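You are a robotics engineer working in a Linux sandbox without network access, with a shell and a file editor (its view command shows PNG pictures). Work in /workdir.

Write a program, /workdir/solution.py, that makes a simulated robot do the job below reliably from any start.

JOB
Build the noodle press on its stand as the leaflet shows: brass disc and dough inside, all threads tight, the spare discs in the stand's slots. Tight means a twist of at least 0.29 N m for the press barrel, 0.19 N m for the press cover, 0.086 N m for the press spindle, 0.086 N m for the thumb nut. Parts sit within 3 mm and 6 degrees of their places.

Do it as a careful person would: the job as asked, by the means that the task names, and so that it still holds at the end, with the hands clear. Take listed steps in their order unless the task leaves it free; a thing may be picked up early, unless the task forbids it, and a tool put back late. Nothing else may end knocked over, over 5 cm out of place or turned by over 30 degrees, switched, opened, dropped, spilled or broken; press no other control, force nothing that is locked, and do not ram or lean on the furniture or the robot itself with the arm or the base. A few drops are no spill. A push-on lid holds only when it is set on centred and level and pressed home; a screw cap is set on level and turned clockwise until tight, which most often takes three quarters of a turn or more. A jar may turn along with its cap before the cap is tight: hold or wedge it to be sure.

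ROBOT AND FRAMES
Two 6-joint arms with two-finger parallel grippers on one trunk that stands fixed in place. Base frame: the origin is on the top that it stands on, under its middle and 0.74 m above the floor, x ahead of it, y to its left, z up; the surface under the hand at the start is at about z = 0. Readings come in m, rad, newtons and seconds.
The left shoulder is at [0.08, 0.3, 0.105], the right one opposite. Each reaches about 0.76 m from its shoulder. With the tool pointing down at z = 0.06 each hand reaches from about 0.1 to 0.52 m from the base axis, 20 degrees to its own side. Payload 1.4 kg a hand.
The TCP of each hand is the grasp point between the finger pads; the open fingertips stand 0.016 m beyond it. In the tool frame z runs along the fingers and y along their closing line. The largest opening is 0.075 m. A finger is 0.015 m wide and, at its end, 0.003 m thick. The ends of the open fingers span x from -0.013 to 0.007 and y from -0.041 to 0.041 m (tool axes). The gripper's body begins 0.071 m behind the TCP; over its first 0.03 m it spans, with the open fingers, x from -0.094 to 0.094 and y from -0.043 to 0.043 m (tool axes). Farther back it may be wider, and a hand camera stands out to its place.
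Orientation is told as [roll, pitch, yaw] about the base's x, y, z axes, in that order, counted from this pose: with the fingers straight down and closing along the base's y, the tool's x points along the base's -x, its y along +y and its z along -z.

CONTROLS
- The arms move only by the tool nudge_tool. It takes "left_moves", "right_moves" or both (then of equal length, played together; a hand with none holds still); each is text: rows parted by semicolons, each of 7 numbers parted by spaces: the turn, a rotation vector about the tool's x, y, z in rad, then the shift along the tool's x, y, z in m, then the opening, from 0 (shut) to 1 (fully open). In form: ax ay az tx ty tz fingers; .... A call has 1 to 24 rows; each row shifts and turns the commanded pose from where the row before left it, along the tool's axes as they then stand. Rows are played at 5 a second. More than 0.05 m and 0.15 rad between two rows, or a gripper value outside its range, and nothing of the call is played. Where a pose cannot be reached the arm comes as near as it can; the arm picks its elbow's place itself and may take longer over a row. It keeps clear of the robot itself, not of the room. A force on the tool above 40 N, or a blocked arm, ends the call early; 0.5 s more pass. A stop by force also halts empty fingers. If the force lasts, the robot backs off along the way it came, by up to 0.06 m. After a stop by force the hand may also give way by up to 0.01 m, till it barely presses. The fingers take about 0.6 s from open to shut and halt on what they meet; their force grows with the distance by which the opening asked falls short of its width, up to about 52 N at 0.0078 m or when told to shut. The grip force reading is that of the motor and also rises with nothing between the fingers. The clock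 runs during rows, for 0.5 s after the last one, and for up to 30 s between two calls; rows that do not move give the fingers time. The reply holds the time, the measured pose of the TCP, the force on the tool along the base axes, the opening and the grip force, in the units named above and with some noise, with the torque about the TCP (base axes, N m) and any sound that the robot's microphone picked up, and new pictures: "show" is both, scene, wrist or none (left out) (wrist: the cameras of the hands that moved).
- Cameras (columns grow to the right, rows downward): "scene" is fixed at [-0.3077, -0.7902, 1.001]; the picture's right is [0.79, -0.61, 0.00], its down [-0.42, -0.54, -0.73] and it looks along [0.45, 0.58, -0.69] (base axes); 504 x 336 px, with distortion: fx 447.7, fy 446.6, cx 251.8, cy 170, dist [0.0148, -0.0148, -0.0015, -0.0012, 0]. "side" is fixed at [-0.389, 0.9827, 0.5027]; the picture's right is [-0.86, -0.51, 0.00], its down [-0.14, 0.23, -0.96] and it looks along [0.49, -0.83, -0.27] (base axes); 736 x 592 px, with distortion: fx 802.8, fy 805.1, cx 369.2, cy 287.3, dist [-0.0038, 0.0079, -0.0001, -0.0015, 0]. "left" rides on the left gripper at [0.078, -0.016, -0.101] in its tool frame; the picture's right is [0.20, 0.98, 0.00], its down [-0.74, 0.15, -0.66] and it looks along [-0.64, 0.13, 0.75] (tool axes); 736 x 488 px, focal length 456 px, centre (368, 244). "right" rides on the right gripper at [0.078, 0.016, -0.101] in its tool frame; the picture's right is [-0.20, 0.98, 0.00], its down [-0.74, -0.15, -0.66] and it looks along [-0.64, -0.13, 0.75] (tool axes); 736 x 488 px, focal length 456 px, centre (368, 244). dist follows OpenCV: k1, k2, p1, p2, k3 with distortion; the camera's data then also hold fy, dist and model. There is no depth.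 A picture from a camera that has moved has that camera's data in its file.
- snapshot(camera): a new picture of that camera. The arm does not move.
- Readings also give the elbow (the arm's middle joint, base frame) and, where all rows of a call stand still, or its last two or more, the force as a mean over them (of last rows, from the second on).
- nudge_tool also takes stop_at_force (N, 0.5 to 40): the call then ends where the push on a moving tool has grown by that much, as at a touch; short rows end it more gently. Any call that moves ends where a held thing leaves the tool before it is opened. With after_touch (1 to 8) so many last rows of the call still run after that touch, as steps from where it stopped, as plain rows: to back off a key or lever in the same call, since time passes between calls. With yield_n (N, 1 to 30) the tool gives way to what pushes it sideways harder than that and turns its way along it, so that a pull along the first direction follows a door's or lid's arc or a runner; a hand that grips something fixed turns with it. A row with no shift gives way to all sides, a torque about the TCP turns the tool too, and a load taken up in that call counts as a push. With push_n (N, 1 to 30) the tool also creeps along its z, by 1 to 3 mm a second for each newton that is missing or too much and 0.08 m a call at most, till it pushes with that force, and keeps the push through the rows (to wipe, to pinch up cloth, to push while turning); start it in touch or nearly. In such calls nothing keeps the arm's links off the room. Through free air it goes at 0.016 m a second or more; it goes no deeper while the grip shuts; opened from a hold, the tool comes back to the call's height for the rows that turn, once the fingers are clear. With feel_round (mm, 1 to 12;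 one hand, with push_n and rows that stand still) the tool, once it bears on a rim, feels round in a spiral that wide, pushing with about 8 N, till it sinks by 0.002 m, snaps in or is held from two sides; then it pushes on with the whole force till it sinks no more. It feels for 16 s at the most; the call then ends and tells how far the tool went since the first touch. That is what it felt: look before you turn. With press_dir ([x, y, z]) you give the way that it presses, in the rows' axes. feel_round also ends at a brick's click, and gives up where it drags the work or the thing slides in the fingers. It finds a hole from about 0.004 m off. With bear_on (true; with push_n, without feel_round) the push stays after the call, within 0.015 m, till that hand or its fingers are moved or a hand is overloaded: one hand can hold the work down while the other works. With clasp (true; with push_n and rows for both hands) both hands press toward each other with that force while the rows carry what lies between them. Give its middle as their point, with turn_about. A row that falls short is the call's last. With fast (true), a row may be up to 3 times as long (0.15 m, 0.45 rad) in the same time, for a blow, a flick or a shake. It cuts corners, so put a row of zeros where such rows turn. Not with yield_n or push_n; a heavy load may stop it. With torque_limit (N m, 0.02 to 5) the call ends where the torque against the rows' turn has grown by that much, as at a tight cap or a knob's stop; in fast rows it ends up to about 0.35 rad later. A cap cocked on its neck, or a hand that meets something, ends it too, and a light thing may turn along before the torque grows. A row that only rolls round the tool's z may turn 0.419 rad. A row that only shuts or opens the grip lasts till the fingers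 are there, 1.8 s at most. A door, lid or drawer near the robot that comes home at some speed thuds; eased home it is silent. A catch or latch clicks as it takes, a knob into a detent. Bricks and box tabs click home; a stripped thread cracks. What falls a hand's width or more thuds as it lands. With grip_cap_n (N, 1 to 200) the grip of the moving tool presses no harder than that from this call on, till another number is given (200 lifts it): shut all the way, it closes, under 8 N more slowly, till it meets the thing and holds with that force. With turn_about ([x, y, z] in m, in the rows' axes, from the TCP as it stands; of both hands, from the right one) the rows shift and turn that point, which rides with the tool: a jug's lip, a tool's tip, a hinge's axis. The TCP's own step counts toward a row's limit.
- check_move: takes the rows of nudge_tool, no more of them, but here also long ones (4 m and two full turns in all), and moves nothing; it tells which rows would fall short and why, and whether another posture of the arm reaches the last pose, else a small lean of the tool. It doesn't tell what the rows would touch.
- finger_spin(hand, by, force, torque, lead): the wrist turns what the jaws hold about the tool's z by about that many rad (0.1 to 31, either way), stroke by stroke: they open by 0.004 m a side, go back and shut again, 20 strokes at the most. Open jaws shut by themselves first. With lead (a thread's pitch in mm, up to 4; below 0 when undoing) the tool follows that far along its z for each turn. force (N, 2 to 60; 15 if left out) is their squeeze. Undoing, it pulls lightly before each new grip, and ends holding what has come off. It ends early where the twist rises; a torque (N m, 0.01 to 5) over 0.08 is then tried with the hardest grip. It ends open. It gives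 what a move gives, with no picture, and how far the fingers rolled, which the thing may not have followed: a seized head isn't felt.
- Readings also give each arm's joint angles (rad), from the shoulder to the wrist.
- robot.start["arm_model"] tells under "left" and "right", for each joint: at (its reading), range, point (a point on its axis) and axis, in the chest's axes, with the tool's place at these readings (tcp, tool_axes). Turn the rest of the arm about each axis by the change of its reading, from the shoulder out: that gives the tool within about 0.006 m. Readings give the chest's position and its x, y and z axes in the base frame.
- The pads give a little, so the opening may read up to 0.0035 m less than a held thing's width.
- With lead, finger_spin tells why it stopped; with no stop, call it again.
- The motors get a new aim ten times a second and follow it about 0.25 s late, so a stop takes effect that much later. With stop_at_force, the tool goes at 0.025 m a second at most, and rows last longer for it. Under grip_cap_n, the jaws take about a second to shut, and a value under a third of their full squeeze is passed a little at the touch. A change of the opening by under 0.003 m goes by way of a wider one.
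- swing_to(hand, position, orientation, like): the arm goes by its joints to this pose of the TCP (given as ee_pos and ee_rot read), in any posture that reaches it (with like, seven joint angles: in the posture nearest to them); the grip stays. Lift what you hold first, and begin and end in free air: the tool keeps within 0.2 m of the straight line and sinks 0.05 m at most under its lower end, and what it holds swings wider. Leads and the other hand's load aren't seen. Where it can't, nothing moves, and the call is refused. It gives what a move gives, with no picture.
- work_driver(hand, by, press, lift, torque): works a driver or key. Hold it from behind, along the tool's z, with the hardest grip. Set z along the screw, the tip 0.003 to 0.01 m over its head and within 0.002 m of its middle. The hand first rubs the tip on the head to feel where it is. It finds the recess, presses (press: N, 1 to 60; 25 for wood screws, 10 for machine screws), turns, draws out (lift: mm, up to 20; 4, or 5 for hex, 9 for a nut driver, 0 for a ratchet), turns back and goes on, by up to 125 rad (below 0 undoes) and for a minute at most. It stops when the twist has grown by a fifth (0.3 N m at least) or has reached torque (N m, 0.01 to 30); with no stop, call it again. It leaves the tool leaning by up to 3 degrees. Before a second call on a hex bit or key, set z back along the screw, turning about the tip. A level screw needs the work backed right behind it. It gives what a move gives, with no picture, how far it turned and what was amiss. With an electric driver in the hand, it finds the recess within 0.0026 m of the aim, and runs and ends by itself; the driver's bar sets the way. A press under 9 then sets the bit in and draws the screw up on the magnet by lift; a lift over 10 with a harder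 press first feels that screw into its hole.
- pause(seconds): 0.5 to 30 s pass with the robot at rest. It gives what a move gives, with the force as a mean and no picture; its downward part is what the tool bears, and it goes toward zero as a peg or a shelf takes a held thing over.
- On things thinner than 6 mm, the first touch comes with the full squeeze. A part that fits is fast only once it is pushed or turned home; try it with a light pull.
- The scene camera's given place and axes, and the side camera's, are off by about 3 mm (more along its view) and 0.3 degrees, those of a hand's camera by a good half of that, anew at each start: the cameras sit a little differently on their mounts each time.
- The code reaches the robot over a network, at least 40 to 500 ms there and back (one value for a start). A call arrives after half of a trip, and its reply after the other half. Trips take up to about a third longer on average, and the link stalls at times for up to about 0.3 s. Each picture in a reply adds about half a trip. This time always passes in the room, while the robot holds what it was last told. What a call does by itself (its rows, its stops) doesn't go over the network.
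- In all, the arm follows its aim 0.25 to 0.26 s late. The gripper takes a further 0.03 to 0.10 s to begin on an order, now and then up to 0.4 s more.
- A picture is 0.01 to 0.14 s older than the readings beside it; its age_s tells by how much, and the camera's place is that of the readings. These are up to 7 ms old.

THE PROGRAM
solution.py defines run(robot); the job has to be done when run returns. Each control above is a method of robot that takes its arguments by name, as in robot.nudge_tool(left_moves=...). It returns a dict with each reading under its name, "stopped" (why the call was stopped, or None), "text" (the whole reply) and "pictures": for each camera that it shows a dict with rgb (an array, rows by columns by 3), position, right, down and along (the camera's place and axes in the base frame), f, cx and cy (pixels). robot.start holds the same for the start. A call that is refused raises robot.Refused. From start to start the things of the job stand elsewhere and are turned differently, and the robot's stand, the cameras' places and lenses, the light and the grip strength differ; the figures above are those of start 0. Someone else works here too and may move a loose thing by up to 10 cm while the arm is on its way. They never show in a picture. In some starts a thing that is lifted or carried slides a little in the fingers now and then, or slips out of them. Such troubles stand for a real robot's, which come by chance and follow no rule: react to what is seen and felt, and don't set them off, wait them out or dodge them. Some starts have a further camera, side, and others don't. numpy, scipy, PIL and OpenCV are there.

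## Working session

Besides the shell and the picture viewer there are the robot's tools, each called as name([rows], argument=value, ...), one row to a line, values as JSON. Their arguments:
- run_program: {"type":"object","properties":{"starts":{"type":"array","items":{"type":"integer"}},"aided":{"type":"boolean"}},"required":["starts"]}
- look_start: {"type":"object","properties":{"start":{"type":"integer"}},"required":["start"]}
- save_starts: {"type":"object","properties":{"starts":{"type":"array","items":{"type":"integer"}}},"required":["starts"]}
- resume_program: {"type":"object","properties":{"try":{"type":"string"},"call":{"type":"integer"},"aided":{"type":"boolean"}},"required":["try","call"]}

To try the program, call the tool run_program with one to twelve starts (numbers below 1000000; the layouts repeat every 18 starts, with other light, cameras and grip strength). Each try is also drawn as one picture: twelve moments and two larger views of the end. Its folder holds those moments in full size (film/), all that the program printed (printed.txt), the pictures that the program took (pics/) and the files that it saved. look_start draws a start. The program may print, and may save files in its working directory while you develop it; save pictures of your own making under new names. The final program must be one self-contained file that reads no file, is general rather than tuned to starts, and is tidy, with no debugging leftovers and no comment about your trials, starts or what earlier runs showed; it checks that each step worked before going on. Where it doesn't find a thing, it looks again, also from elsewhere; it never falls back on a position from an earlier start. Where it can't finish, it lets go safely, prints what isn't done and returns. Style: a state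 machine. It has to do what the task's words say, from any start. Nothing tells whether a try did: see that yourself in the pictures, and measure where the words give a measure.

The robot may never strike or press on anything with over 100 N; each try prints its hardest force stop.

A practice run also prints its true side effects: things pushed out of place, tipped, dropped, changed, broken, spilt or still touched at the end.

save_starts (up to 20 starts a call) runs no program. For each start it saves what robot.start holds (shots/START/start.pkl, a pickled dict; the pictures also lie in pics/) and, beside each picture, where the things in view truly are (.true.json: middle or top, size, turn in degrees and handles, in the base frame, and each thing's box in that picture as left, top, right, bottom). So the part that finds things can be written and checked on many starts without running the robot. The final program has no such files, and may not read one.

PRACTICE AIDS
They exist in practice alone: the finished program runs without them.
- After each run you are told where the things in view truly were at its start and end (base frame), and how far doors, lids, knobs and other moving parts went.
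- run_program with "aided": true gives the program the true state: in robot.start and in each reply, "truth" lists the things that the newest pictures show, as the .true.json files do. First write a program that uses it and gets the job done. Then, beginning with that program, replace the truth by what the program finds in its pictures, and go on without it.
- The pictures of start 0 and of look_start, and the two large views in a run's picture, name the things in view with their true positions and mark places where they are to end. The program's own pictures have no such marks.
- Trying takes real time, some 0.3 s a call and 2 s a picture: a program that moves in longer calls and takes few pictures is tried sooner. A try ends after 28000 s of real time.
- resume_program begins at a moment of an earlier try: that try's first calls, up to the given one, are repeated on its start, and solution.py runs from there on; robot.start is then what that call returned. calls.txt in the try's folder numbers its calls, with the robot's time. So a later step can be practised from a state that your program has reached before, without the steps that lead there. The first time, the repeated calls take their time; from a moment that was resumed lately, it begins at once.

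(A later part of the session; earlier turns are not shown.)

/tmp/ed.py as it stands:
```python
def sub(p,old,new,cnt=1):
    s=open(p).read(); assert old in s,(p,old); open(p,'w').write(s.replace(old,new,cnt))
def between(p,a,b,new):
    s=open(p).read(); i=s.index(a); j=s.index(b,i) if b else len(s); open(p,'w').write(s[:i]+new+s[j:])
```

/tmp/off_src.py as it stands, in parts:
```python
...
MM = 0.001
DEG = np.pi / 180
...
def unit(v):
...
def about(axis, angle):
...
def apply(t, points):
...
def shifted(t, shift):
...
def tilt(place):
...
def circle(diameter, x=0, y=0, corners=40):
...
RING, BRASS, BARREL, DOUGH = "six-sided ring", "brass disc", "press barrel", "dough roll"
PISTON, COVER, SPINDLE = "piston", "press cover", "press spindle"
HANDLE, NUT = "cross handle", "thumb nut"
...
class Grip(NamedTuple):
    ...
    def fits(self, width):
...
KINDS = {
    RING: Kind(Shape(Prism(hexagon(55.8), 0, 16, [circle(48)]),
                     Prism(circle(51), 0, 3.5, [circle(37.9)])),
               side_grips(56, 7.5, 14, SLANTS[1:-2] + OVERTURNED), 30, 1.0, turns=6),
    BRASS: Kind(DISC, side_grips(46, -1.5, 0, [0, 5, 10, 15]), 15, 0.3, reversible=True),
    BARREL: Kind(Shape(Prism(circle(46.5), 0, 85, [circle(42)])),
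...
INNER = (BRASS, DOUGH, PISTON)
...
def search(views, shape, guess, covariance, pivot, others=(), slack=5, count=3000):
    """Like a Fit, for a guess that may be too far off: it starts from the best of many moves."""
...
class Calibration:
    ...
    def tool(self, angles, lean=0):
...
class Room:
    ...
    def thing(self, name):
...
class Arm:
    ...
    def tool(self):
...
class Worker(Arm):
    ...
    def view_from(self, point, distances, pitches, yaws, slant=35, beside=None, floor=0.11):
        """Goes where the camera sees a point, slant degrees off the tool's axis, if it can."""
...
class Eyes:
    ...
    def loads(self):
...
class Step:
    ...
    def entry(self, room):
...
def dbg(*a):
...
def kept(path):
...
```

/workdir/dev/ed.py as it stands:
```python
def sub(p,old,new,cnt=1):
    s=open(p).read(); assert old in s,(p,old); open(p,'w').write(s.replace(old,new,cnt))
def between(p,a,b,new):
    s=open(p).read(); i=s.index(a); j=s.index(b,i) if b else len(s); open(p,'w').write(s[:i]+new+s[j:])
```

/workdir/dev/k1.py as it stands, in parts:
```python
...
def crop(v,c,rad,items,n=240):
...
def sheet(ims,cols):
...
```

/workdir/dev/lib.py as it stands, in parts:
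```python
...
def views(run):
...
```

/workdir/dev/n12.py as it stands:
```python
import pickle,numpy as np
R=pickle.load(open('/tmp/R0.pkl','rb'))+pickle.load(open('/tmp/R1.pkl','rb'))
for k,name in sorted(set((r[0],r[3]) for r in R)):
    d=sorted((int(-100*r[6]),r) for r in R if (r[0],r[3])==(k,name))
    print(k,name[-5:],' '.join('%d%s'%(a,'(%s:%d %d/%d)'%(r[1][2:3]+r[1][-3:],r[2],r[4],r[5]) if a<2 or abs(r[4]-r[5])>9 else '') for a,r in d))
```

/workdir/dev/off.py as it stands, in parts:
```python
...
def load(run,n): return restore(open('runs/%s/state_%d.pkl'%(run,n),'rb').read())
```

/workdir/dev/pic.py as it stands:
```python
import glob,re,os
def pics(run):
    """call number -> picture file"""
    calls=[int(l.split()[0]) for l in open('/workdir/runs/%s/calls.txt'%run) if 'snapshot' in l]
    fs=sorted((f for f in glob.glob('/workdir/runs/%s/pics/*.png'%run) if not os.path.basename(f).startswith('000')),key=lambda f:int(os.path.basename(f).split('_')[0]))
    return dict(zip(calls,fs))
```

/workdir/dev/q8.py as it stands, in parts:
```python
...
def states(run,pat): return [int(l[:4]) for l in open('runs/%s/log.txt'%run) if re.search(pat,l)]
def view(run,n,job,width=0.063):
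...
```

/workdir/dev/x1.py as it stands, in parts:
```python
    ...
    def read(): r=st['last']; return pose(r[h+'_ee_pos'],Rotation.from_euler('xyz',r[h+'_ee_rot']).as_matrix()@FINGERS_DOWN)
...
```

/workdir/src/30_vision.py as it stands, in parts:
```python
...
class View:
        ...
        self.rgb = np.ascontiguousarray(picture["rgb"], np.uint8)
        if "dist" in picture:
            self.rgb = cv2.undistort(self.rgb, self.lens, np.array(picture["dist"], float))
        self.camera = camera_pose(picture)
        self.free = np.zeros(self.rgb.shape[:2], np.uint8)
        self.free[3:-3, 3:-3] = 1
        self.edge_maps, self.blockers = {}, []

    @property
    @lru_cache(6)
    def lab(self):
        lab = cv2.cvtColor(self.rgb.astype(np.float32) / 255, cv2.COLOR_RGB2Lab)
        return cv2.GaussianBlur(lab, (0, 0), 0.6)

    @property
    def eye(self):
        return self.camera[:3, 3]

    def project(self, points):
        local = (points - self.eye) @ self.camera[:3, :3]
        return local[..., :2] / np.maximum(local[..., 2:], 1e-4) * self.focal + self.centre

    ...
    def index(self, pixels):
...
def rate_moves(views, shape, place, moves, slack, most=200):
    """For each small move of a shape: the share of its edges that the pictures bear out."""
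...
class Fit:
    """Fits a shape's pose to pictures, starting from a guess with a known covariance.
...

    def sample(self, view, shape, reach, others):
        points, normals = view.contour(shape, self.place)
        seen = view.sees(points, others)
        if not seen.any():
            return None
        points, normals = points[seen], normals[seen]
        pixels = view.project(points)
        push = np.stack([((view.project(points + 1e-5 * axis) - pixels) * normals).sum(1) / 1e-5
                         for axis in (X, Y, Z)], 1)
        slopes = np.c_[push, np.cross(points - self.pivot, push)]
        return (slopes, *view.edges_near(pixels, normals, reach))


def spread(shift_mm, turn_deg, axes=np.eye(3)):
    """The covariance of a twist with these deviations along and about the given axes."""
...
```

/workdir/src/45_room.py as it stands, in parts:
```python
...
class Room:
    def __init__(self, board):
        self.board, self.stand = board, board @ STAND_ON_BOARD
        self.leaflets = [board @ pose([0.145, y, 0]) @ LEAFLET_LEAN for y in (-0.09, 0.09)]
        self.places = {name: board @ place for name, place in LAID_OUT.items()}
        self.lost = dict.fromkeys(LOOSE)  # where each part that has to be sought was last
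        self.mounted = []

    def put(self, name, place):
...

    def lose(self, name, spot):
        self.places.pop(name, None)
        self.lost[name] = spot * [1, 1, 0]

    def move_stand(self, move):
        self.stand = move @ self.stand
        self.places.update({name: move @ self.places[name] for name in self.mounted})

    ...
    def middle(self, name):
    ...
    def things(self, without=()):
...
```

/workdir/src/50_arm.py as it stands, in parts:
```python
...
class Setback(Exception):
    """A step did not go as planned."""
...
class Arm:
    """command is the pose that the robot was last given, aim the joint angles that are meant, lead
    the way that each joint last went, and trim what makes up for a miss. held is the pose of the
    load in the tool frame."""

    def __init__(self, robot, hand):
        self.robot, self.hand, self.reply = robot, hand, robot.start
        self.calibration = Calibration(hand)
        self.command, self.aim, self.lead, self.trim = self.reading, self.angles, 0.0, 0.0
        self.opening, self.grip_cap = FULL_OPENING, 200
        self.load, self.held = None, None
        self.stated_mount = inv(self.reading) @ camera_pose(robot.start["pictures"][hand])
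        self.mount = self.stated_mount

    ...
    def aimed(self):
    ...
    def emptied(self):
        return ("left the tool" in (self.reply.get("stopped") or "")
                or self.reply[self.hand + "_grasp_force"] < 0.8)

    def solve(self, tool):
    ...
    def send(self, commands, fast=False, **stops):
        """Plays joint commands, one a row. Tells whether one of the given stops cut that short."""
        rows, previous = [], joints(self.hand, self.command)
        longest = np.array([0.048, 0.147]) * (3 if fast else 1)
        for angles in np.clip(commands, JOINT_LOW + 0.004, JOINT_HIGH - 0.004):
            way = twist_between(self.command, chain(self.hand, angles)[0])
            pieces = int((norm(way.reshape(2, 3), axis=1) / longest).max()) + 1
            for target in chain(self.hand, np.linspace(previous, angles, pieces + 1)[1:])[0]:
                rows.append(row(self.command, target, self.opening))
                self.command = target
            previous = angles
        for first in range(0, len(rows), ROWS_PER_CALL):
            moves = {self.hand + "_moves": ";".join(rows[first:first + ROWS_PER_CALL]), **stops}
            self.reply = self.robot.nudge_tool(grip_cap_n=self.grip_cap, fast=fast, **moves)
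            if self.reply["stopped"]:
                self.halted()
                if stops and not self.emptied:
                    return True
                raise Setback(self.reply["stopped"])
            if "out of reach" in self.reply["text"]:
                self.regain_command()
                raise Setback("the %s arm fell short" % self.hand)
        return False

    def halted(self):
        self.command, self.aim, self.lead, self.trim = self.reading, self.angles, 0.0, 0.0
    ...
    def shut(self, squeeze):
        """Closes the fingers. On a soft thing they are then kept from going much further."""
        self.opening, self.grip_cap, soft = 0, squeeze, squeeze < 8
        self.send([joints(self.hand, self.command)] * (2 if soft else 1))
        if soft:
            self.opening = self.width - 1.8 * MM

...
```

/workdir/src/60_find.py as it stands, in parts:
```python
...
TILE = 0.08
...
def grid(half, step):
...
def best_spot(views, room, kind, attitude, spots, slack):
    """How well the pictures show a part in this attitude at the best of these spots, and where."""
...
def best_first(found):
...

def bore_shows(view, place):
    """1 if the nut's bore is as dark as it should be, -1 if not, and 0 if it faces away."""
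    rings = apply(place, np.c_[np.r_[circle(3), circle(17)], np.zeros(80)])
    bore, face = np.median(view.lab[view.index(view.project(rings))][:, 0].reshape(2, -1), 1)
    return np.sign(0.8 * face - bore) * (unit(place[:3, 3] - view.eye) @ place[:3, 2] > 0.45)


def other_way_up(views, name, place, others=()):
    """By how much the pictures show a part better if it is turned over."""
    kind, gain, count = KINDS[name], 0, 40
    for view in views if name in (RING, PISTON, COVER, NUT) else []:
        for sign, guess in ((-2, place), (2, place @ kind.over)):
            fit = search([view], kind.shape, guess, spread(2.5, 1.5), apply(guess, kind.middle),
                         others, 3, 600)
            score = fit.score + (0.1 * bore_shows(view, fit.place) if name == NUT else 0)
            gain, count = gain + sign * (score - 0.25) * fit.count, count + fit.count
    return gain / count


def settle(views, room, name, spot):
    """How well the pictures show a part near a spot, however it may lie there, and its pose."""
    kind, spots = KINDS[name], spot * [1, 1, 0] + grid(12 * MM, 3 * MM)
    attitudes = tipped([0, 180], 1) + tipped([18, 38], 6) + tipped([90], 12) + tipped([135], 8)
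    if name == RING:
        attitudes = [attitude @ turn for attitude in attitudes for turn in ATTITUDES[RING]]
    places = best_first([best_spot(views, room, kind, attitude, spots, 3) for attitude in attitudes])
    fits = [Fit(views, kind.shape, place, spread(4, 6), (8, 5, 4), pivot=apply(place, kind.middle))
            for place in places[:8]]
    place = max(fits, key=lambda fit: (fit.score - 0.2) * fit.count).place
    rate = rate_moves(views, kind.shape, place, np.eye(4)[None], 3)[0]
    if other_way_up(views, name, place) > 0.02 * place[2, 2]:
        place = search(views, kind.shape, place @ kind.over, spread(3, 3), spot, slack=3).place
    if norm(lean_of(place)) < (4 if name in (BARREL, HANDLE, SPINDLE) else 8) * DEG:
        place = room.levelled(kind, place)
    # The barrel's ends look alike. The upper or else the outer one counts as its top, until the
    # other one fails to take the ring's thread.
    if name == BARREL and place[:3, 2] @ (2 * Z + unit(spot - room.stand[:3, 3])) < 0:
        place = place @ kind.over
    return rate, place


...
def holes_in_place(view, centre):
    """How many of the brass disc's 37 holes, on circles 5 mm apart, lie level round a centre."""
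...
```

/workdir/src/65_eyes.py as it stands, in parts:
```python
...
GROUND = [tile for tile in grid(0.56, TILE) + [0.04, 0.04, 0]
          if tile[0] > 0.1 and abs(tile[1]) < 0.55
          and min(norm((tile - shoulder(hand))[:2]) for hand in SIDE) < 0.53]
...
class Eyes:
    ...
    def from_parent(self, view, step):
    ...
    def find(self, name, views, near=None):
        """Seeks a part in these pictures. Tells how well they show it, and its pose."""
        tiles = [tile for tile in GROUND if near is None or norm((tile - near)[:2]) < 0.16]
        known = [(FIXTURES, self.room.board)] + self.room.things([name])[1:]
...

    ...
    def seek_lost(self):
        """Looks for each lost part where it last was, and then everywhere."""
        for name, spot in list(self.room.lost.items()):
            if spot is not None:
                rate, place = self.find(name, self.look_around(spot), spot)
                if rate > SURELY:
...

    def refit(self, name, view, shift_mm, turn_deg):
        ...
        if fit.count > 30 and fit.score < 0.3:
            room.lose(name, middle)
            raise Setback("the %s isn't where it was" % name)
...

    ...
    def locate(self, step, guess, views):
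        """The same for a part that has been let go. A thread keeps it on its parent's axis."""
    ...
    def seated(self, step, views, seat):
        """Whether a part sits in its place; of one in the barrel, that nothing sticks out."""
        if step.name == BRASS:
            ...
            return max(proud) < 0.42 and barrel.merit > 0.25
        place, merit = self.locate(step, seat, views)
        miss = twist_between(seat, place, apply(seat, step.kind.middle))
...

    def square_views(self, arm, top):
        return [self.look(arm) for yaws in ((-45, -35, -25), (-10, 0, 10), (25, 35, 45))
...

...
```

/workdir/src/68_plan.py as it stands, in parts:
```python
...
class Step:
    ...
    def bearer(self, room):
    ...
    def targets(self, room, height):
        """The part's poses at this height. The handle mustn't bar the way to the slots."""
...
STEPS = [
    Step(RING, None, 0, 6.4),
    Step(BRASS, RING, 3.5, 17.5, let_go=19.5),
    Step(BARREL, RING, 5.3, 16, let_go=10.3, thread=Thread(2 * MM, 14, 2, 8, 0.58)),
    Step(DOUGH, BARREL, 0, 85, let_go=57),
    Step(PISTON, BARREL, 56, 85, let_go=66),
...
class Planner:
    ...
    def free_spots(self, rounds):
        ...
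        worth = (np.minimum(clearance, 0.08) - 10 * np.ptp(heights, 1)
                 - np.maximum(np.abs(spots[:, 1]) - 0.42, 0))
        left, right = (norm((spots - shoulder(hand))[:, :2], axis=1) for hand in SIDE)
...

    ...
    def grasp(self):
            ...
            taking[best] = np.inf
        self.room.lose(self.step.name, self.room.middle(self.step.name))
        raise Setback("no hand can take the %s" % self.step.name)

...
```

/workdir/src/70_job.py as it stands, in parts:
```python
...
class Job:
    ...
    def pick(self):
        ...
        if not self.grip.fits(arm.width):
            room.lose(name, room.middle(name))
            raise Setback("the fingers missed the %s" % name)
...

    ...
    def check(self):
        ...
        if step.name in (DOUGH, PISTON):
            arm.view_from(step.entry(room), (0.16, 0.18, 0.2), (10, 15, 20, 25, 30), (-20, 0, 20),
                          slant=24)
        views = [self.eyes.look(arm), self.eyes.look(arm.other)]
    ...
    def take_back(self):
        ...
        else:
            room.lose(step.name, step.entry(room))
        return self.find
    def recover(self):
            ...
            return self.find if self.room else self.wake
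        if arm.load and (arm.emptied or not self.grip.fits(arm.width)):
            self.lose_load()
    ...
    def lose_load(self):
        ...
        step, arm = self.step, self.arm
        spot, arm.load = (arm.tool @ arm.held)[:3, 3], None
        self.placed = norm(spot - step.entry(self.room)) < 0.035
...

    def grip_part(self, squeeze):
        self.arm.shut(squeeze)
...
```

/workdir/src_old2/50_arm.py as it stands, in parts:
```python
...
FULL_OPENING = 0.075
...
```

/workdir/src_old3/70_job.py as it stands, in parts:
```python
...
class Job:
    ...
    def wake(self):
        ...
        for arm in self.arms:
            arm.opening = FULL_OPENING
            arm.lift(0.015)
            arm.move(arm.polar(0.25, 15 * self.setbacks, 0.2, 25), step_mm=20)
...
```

View /workdir/v/a.png

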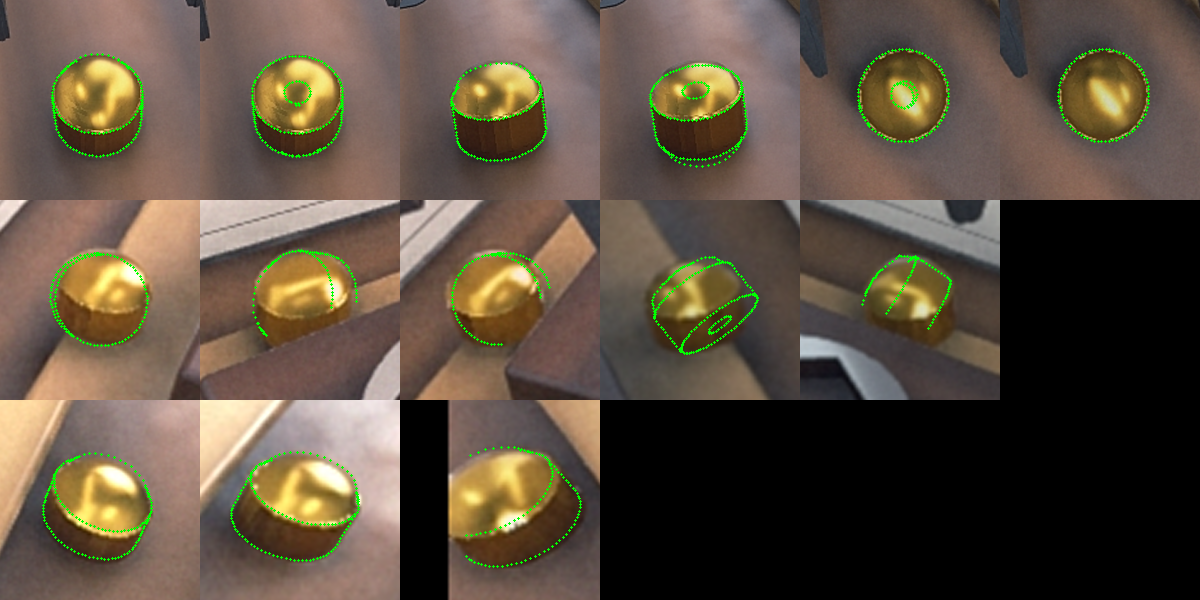

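```bash
cd /workdir/dev; export OMP_NUM_THREADS=1 OPENBLAS_NUM_THREADS=1; python3 - <<'E'
from ed import *
p='../src/60_find.py'
between(p,'def bore_shows(','def other_way_up(','''def bore_shows(view, place):
    """1 if the nut shows a dark bore in an even face, -1 if not, and 0 if that side is averted."""
    rings = apply(place, np.c_[np.r_[circle(3), circle(17)], np.zeros(80)])
    bore, face = view.lab[view.index(view.project(rings))][:, 0].reshape(2, -1)
    contrast = np.median(face - bore) - 2.5 * np.median(np.abs(face - np.median(face))) - 5
    return np.sign(contrast) * (unit(place[:3, 3] - view.eye) @ place[:3, 2] > 0.45)


''')
sub(p,"0.1 * bore_shows","0.25 * bore_shows")
between(p,'    places = best_first([best_spot(views, room, kind, attitude, spots, 3)','    rate = rate_moves(views, kind.shape, place, np.eye','''    found = [best_spot(views, room, kind, attitude, spots, 3) for attitude in attitudes]
    places = [Fit(views, kind.shape, place, spread(4, 6), (8, 5, 4), (), spot).place
              for place in [found[0][1], *best_first(found[1:])[:7]]]
    place = max(places, key=lambda place: sum(
        Fit([view], kind.shape, place, spread(1.5, 0.5), (4, 3), (), spot).evidence for view in views))
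''')
between(p,'''            score = fit.score + (0.25''','''    return gain / count''','''            fit.score += 0.25 * bore_shows(view, fit.place) if name == NUT else 0
            gain, count = gain + sign * fit.evidence, count + fit.count
''')
sub('../src/30_vision.py','''    def sample(self, view''','''    @property
    def evidence(self):
        """How many more edge points were found than chance would have."""
        return (self.score - 0.25) * self.count

    def sample(self, view''')
E
(python3 n11.py 0 & python3 n11.py 1; wait) 2>&1 | tail -3; python3 n12.py
```

```text
far iston 1(5t68:0 0/0) 2 4 4 5 6 6 7 7 7 8 9 9 9 10 11 11 12 12 13 14 15 16 16 16 16 16 17 17 17 17 18 18 18 18 18 19 19 19 23
far cover 8 10 11 12 12 12 13 13 14 14 15 15 15 15 16 16 16 16 17 17 17 17 17 17 17 17 18 18 18 18 19 19 19 19 19 20 20 21 21 21
far  ring 7 7 7 7 8 8 8 8 8 8 8 9 9 9 9 9 9 9 9 9 9 9 9 9 10 10 10 10 10 10 10 10 10 11 11 11 11 11 11 11
far b nut 13 13 15 16 17 20 22 23 24 24 24 25 25 25 25 25 25 25 26 26 26 26 27 27 27 27 28 28 28 29 29 29 29 29 29 29 30 34 35 37
near b nut -30(3t97:803 0/180) -29(3t98:804 88/91) -28(3t97:801 0/180) -27(3t98:779 0/180) -15(3t98:777 0/180) -11(3t98:810 88/91) -4(3t98:812 88/91) 4 5 5 5 6 6 7 9 11 11 11 13 14 15 16 20 25 25 25 26 27 27 29 34 35 41
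```

```bash
cd /workdir; F='aligned|way |cal |^ +File|^ +[a-z~^]|creep|twist|TRUTH|gauge|stroke|sight|stand |== (screw|aim|insert|carry|take_st|start_thr|recover|find|tighten)|in hand'; for s in 96 102; do echo "--- $s"; awk '/== find press barrel/{f=1} /== check press barrel/{f=0} f' runs/033_start$s/log.txt | grep -v -E "$F" | sed -e 's/press barrel//; s/real.*//; s/np.float64//; s/array//' | cut -c1-120 | head -44; done
```

```text
--- 96
 162   227 == pick  
 162   227 grasp left grip 16 pitch 32.03 total 6.58 take 2.76 min 2.76 0.02 relays 42
 167   244   !! MOVED  [0.5, 0.406, 0.024] [0.428, 0.4, 0.024] -134.00 90
 168   244 refit  0.09 280 [-0.55 -3.25  0.34  0.04 -0.02 -5.46]
 168   244 SETBACK the  isn't where it was
 180   261 find  0.22 (([509.46, 295.62,  23.23]), (90.0))
 254   349 leaflet 0.33 [0.16 0.08 0.  ]
 254   349 find  0.47 (([444.93, 408.73,  23.18]), (90.0))
 254   349 == pick  
 254   349 grasp left grip 0 pitch 30.04 total 1.55 take 0.93 min 0.93 0.02 relays 0
 260   365 refit  0.61 278 [-1.35  2.02  1.13 -0.31 -0.38  0.62]
 262   368 refit  0.55 288 [-0.07 -0.29 -0.23 -0.08 -0.13 -0.1 ]
 267   374 width 46.50 44.40
 268   376   !! MOVED  [0.443, 0.416, 0.024] [0.441, 0.415, 0.051] -134.00 91
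 290   406   lowered -3.30 [ 1.33  1.11 -2.55  0.   -0.05  0.32]
 291   407 first turn 0.00 [-0.14  0.79 -2.93] -0.02
 345   534   !! MOVED piston [0.202, 0.121, 0.021] [0.195, 0.121, 0.018] 82.00 24
 404   648 == start_over  
 404   648 SETBACK the  doesn't take its thread
 408   654 == pick  
 408   654 grasp right grip 17 pitch 67.99 total 4.32 take 0.60 min 0.26 0.02 relays 42
 414   670 refit  0.44 80 [ 1.3   0.25 -1.5   0.38  0.06  0.06]
 416   673 refit  0.58 96 [ 0.34 -0.19 -0.54 -0.05  0.19 -0.08]
 422   680 width 45.60 45.20
 423   682   !! MOVED  [0.381, 0.075, 0.085] [0.38, 0.075, 0.111] -131.00 179
 424   682 delivery inf relayed 3.68
 424   682 == regrip  
 435   698   lowered -4.00 [-1.03 -2.18  1.36 -0.96  0.43  0.39]
 439   703 refit  0.58 99 [-1.81 -3.31  2.56 -0.13  0.23  1.25]
 439   703 == pick  
 439   703 grasp right grip 12 pitch 37.75 total 0.85 take 0.83 min 0.83 0.02 relays 0
 444   714 refit  0.53 232 [-0.9  -2.67 -0.52 -0.06  0.05 -0.07]
 446   717 refit  0.56 110 [ 0.5   0.16 -0.13  0.18 -0.17  0.09]
 451   723 width 46.50 41.40
 452   725   !! MOVED  [0.308, -0.408, 0.024] [0.308, -0.409, 0.054] 136.00 90
 475   760   lowered -5.79 [ 0.47 -0.92  0.39  0.31 -0.3  -0.4 ]
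 476   763 first turn 90.00 [-2.46  0.47 -0.1 ] 0.08
 532   891   !! stopped in row 8 (left hand): the torque grew by the amount asked; the commanded pose is now the measure
--- 102
 171   216 == pick  
 171   216 FLIPPED
 171   216 grasp left grip 13 pitch 30.07 total 1.15 take 1.14 min 1.14 0.00 relays 0
 177   226 refit  0.64 100 [-1.37 -0.11  2.19  0.11  0.06 -0.05]
 179   228 refit  0.56 108 [-0.41  0.76  0.26  0.07 -0.01 -0.04]
 184   233 width 45.60 42.20
 185   235   !! MOVED  [0.319, 0.357, 0.023] [0.316, 0.358, 0.05] -3.00 90
 207   266   lowered -3.30 [-1.14  1.27 -2.92  0.47  0.39 -0.1 ]
 208   270 first turn 90.00 [ 0.74 -0.02 -6.07] 0.05
 280   440   !! stopped in row 17 (left hand): the torque grew by the amount asked; the commanded pose is now the measur
 310   471 == start_over  
 310   471 SETBACK the  doesn't take its thread
 315   478 == pick  
 315   478 grasp left grip 17 pitch 68.00 total 4.36 take 0.55 min 0.15 0.00 relays 39
 319   485 refit  0.69 82 [-1.64  1.45 -0.94 -0.11 -0.15 -0.25]
 321   488 refit  0.84 102 [ 0.29 -0.25 -0.28  0.03  0.03 -0.09]
 326   492 width 45.90 42.40
 327   494   !! MOVED  [0.33, 0.025, 0.085] [0.329, 0.026, 0.114] -114.00 179
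 328   494 delivery inf relayed 3.74
 328   494 == regrip  
 337   506   lowered 0.99 [-1.68 -2.89  8.31 -1.03  0.56  0.42]
 341   510 refit  0.18 102 [-7.29  0.15  0.26 -0.25  0.25  2.94]
 341   510 SETBACK the  isn't where it was
 352   523 find  0.45 (([300.7 , 197.99,  34.48]), (90.00000000000001))
 352   523 == pick  
 352   523 grasp left grip 14 pitch 22.65 total 0.97 take 0.96 min 0.77 0.00 relays 0
 356   528 refit  0.59 103 [-2.24 -0.66  3.51  0.06  0.26 -0.07]
 358   530 refit  0.60 110 [ 0.32 -0.18  0.53 -0.02  0.09  0.09]
 363   536 width 45.10 42.80
 364   538   !! MOVED  [0.298, 0.198, 0.035] [0.299, 0.198, 0.062] -58.00 90
 385   562   lowered -3.32 [-1.69 -0.45 -2.84  0.46  0.   -0.19]
 386   567 first turn 90.00 [-0.09  0.52 -3.92] 0.02
 499   801 == start_over  
 499   801 SETBACK the  doesn't take its thread
 503   807 == pick  
 503   807 grasp left grip 17 pitch 68.00 total 4.36 take 0.55 min 0.15 0.00 relays 39
 507   818 refit  0.70 86 [-2.22 -0.09 -0.18 -0.11 -0.14 -0.08]
 509   821 refit  0.84 102 [ 1.72  1.15 -0.76  0.03  0.01 -0.03]
 515   827 width 46.50 42.70
 516   828   !! MOVED  [0.33, 0.025, 0.085] [0.324, 0.028, 0.112] 98.00 179
 517   828 delivery inf relayed 3.80
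 517   828 == regrip  
 526   841   lowered 1.00 [-3.14 -1.36  7.9  -0.77  0.43  0.21]
 530   845 refit  0.18 102 [-9.83  4.27 -0.43 -0.06 -0.   -0.53]
```

```bash
cd /workdir/dev; export OMP_NUM_THREADS=1 OPENBLAS_NUM_THREADS=1; cat > b1.py <<'E'
from q8 import *
for run in sorted(glob.glob('runs/02[02345]_*')+glob.glob('runs/033_*')):
    run=run[5:]; s=int(run.split('start')[1])
    if s%18 not in(5,6,8,12,14): continue
    ins=states(run,'== start_thread press barrel')
    if not ins: continue
    picks=[p for p in states(run,'== pick press barrel') if p<ins[0]]; car=[p for p in states(run,'== carry press barrel') if p<ins[0]]
    j,_=load(run,ins[0]); T=pickle.loads(zlib.decompress(open('runs/%s/state_%d.pkl'%(run,ins[0]),'rb').read()))[-1]
    sign=np.sign((j.arm.tool@j.arm.held)[2,2])*(1 if T[BARREL]['tilt']<90 else -1)
    c,_=load(run,car[-1]); a=(c.arm.tool@c.arm.held)
    print(run,s%18,len(picks),len(car),'true top',sign*a[:3,2],'at',apply(a,KINDS[BARREL].middle),'stand',j.room.stand[:2,3],T[BARREL]['tilt'])
E
python3 b1.py
```

```text
024_start41 5 1 1 true top [-0.09  1.   -0.  ] at [0.31 0.38 0.05] stand [0.38 0.02] 179
024_start42 6 1 1 true top [0.14 0.99 0.  ] at [0.5  0.41 0.05] stand [0.38 0.08] 180
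024_start44 8 1 1 true top [-0.46  0.89 -0.  ] at [0.19 0.19 0.05] stand [ 0.38 -0.12] 180
024_start48 12 1 1 true top [0.05 1.   0.  ] at [0.31 0.36 0.05] stand [0.32 0.02] 179
033_start102 12 1 1 true top [0.04 1.   0.  ] at [0.32 0.36 0.05] stand [0.33 0.02] 179
033_start95 5 1 1 true top [-0.09  1.   -0.  ] at [0.31 0.38 0.05] stand [0.38 0.03] 0
033_start96 6 2 1 true top [ 0.71 -0.7  -0.  ] at [0.44 0.41 0.05] stand [0.38 0.07] 180
033_start98 8 2 2 true top [0.71 0.71 0.01] at [0.35 0.08 0.06] stand [ 0.38 -0.13] 0
```

```bash
cd /workdir/dev; export OMP_NUM_THREADS=1 OPENBLAS_NUM_THREADS=1; awk '/== find thumb/{f=1} /== aim thumb/{f=0} f' ../runs/033_start99/log.txt | grep -E "grasp|refit|lowered|SETB|find th|MOVED|width" | cut -c1-130 | head -20; cat > c1.py <<'E'
from q8 import *
ims={DOUGH:[],PISTON:[]}
for f in sorted(glob.glob('runs/033_*/k_check_*.pkl')):
    V,seat,job,T=kept(f)
    if job.step.name in ims: ims[job.step.name].append(crop(V[0],job.step.entry(job.room),.035,[(job.step.kind.shape,seat),job.room.thing(BARREL)],170))
sheet(ims[DOUGH][:7]+ims[PISTON],7)
E
python3 c1.py
```

```text
 813  1200 == find thumb nut real 1526
 813  1200 grasp right grip 16 pitch 30.00 total 8.68 take 1.41 min 0.95 0.15 relays 45
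 820  1216 refit thumb nut 0.78 144 [-0.71 -0.47 -0.64  0.29  0.3   0.13]
 822  1219 refit thumb nut 0.74 142 [ 0.49  0.75 -0.05  0.03  0.38  0.08]
 827  1225 width 25.20 27.30
 828  1227   !! MOVED thumb nut [0.395, -0.432, 0.01] [0.392, -0.432, 0.036] 59.00 179
 829  1227 in hand 0.57 97 [-0.28 -0.41  0.16  0.04 -0.18  0.01] gain 0.08 width 25.20
 833  1236 in hand 0.57 93 [ -0.54  -0.45  -0.78  -0.09 -10.97  -0.05] gain 0.12 width 25.20
 841  1245   lowered -4.06 [ 0.36  2.91  1.76  0.89 -0.6  -0.1 ]
 845  1250 refit thumb nut 0.20 162 [ 7.46  9.01  0.07  0.09 -0.16 -2.6 ]
 845  1250 SETBACK the thumb nut isn't where it was
 847  1252 == find thumb nut real 1584
 858  1268 find thumb nut 0.53 (array([239.88, 101.2 ,  20.85]), np.float64(179.99999879258172))
 858  1268 grasp left grip 21 pitch 45.00 total 8.60 take 1.11 min 0.74 0.15 relays 45
 862  1276 refit thumb nut 0.61 181 [-2.55  0.72  1.92 -0.1  -0.22  0.06]
 864  1279 refit thumb nut 0.60 181 [ 0.44  0.95 -0.29  0.14  0.4  -0.1 ]
 869  1285 width 25.00 26.90
 870  1287   !! MOVED thumb nut [0.235, 0.106, 0.022] [0.233, 0.109, 0.054] -85.00 180
 871  1287 in hand 0.63 110 [-0.25 -0.28  0.24 -0.01 -0.01  0.01] gain 0.01 width 25.00
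 874  1292 in hand 0.58 111 [-0.33  0.17  0.64  0.02 -0.22 -0.02] gain 0.04 width 25.00
```

View /workdir/v/a.png

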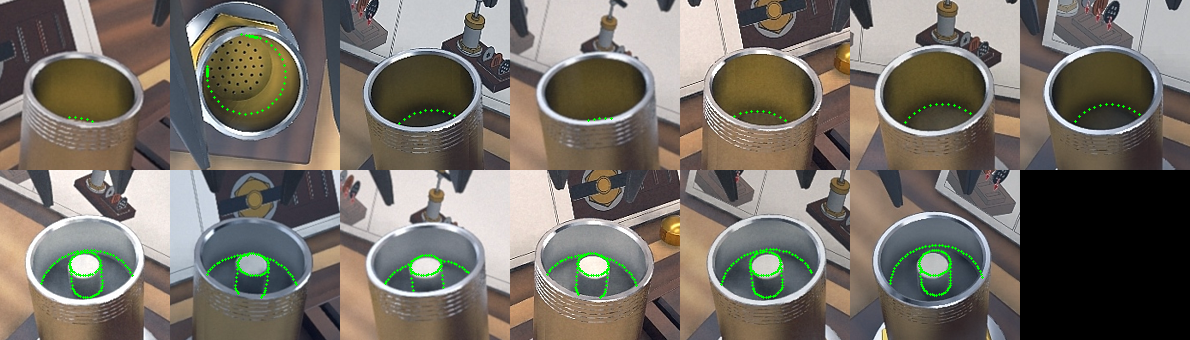

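```bash
cd /workdir/dev; export OMP_NUM_THREADS=1 OPENBLAS_NUM_THREADS=1; python3 - <<'E'
from ed import *
p='../src/45_room.py'
sub(p,"# where each part that has to be sought was last","# the last pose, if any, of each part that has to be sought")
between(p,'    def lose(','    def move_stand','''    def lose(self, name):
        self.lost[name] = self.places.pop(name)

''')
p='../src/60_find.py'
between(p,"    # The barrel's ends look alike.",'    return rate, place','''    if name == BARREL:
        place = barrel_top(place, room)
''')
sub(p,'def settle(','''def barrel_top(place, room):
    """The barrel's ends look alike. Its top is taken to point the way it last did, or at first
    upward or outward, until the other end fails to take the ring's thread."""
    last = room.lost.get(BARREL)
    top = 2 * Z + unit((place - room.stand)[:3, 3]) if last is None else last[:3, 2]
    return place if place[:3, 2] @ top > 0 else place @ KINDS[BARREL].over


def settle(''')
sub(p,"unit((place - room.stand)[:3, 3])","unit(middle - room.stand[:3, 3])")
sub(p,"    last = room.lost.get(BARREL)\n","    last, middle = room.lost.get(BARREL), apply(place, KINDS[BARREL].middle)\n")
p='../src/65_eyes.py'
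sub(p,"tiles = [tile for tile in GROUND if near is None or norm((tile - near)[:2]) < 0.16]","tiles = GROUND if near is None else near + grid(1.5 * TILE, TILE)")
sub(p,'''        for name, spot in list(self.room.lost.items()):
            if spot is not None:
''','''        for name, last in list(self.room.lost.items()):
            if last is not None:
                spot = apply(last, KINDS[name].middle) * [1, 1, 0]
''')
sub(p,"if tile[0] > 0.1 and abs","if tile[0] > 0 and abs")
sub(p,"room.lose(name, middle)","room.lose(name)")
between(p,'''        """Whether a part sits in its place; of one''','''        place, merit = self.locate(step, seat, views)''','''        """Whether a part sits in its place."""
        if step.name in INNER:
            return self.inside(step, [self.from_parent(view, step)[0] for view in views], seat)
''')
sub(p,'''    def square_views(''','''    def inside(self, step, views, seat):
        """Whether the brass disc shows its holes, the dough hides them, or the piston lies on the
        dough, with nothing sticking out of the barrel."""
        room, shape, others = self.room, step.kind.shape, self.room.things([step.name])
        brass = seat if step.name == BRASS else room.places[BRASS]
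        holes = holes_in_place(views[0], apply(brass, 2 * MM * Z))
        if step.name == BRASS:
            return holes >= 27
        rises = np.linspace(10 * MM - 2 * step.kind.middle[2], 0, 5) + step.mouth - step.seat
        sunk, *proud = (Fit(views, shape, place, spread(1.5, 1.5), (6, 4, 2), others).merit
                        for place in shifted(seat, np.outer([0, *rises], Z)))
        barrel = Fit(views, *step.bearer(room), spread(0.5, 0.3), (3, 2),
                     room.things([step.name, BARREL]))
        dbg("proud", np.array(proud), "sunk", sunk, "barrel", barrel.merit)
        shown = holes < 20 if step.name == DOUGH else sunk > 0.2
        return shown and max(proud) < 0.42 and barrel.merit > 0.25

    def square_views(''')
p='../src/68_plan.py'
sub(p,"self.room.lose(self.step.name, self.room.middle(self.step.name))","self.room.lose(self.step.name)")
sub(p,'''- np.maximum(np.abs(spots[:, 1]) - 0.42, 0))''','''- np.maximum(np.abs(spots[:, 1]) - 0.42, 0) - np.maximum(0.13 - spots[:, 0], 0))''')
p='../src/50_arm.py'
sub(p,'''                or self.reply[self.hand + "_grasp_force"] < 0.8)''','''                or self.reply[self.hand + "_grasp_force"] < 0.8
                or self.width < 0.7 * self.gripped - 2 * MM)''')
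sub(p,"self.load, self.held = None, None","self.load, self.held, self.gripped = None, None, 0.0")
sub(p,'''held is the pose of the
    load in the tool frame."""''','''held is the pose of the
    load in the tool frame, and gripped the width at which the fingers met it."""''')
sub(p,'''                raise Setback("the %s arm fell short" % self.hand)
''','''                raise Setback("the %s arm fell short" % self.hand)
            if self.load and self.emptied:
                raise Setback("the %s has left the fingers" % self.load)
''')
sub(p,'''        if soft:
''','''        self.gripped = self.width
        if soft:
''')
p='../src/70_job.py'
sub(p,"room.lose(name, room.middle(name))","room.lose(name)")
sub(p,"room.lose(step.name, step.entry(room))","room.lose(step.name)",2)
sub(p,"if arm.load and (arm.emptied or not self.grip.fits(arm.width)):","if arm.load and arm.emptied:")
between(p,"        spot, arm.load = (arm.tool @ arm.held)","    def grip_part",'''        place, arm.load = arm.tool @ arm.held, None
        self.placed = norm(place[:3, 3] - step.entry(self.room)) < 0.035
        self.room.put(step.name, self.seat(step.let_go) if self.placed else place)
        if not self.placed:
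            self.room.lose(step.name)

''')
sub(p,'''            arm.view_from(step.entry(room), (0.16, 0.18, 0.2), (10, 15, 20, 25, 30), (-20, 0, 20),
                          slant=24)''','''            arm.opening = FULL_OPENING
            arm.view_from(step.entry(room), (0.17, 0.19, 0.22), range(35, 75, 5), (-15, 0, 15), 40)''')
E
grep -n "lose(" ../src/*.py | wc -l; cat > c2.py <<'E'
from q8 import *
for f in sorted(glob.glob('runs/033_*/k_check_*.pkl')+glob.glob('runs/02[34]_*/k_check_*.pkl')):
    V,seat,job,T=kept(f)
    if job.step.name in (DOUGH,PISTON):
        st=STEPS[4]; W=[job.eyes.from_parent(v,job.step)[0] for v in V]; s=st.targets(job.room,st.seat)[0]; o=job.room.things([DOUGH,PISTON])
        a=job.arm; a.opening=FULL_OPENING; ok=a.view_from(st.entry(job.room),(0.17,0.19,0.22),range(35,75,5),(-15,0,15),40)
        print(f[5:16],job.step.name[:5],'%.2f %.2f'%(Fit(W,st.kind.shape,s,spread(1.5,1.5),(6,4,2),o).merit,search(W[:1],st.kind.shape,s,spread([1,1,2],1.5),s[:3,3],o).merit),ok,'%.0f'%(tilt(a.aimed@about(X,np.pi))/DEG-40),end=' | ')
E
python3 c2.py
```

```text
7
023_start18 dough 0.12 0.07 True -5 | 023_start18 pisto 0.43 0.43 True -5 | 023_start19 dough 0.07 0.08 True -5 | 023_start19 pisto 0.49 0.37 True -5 | 023_start21 dough 0.10 0.07 True -5 | 023_start21 pisto 0.47 0.48 True -5 | 023_start28 dough 0.10 0.15 True -0 | 023_start28 pisto 0.10 0.11 True -5 | 023_start31 dough 0.09 0.09 True -5 | 023_start31 pisto 0.52 0.41 True -5 | 023_start34 dough 0.11 0.15 True -5 | 023_start35 dough 0.10 0.10 True -5 | 023_start35 pisto 0.51 0.52 True -5 | 023_start47 dough 0.10 0.07 True -5 | 023_start47 pisto 0.47 0.49 True -5 | 024_start53 dough 0.09 0.04 True -5 | 024_start53 pisto 0.54 0.52 True -5 | 033_start10 dough 0.10 0.07 True -5 | 033_start10 pisto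 0.51 0.51 True -5 | 033_start92 dough 0.22 0.50 False 10 | 033_start95 dough 0.08 0.10 True -5 | 033_start95 pisto 0.47 0.46 True -5 | 033_start96 dough 0.10 0.10 True -5 | 033_start96 pisto 0.56 0.46 True -5 | 033_start97 dough 0.06 0.10 True -5 | 033_start97 pisto 0.49 0.50 True -5 | 033_start98 dough 0.12 0.10 True -5 | 033_start98 pisto 0.51 0.43 True -5 | 033_start99 dough 0.13 0.08 True -5 | 033_start99 pisto 0.40 0.40 True -5 | 
```

```bash
cd /workdir; ls; wc -l src/*; cat mk.sh; ls runs | tail -30
```

```text
__pycache__
dev
dm.py
mk.sh
mont.py
pics
runs
sent.pkl
shots
solution.py
src
src_old
src_old2
src_old3
src_old4
src_old5
src_old6
src_old7
start0
tools_truth.py
v
    92 src/10_geom.py
   188 src/20_shapes.py
   129 src/25_parts.py
   225 src/30_vision.py
    36 src/35_fingers.py
   122 src/40_kin.py
    91 src/45_room.py
   238 src/50_arm.py
   163 src/55_hand.py
   155 src/60_find.py
   230 src/65_eyes.py
   203 src/68_plan.py
   373 src/70_job.py
     3 src/90_run.py
  2248 total
#!/bin/bash
# mk.sh experiment.py [state.pkl]
cd /workdir
cat src/[1-8]*.py dev/harness.py > solution.py
if [ -n "$2" ]; then python3 -c "
import base64,zlib,sys
print('STATE=%r'%base64.b64encode(open('$2','rb').read()).decode())" >> solution.py; fi
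for f in $1; do cat dev/$f.py >> solution.py; done
python3 -m py_compile solution.py
024_start42
024_start44
024_start45
024_start48
024_start51
024_start53
025_start59
025_start60
025_start62
025_start66
025_start68
025_start77
025_start78
025_start86
026_start66
027_start66
028_start66
029_start66
030_start66
031_start66
032_start66
033_start102
033_start105
033_start92
033_start95
033_start96
033_start97
033_start98
033_start99
034_start99
```

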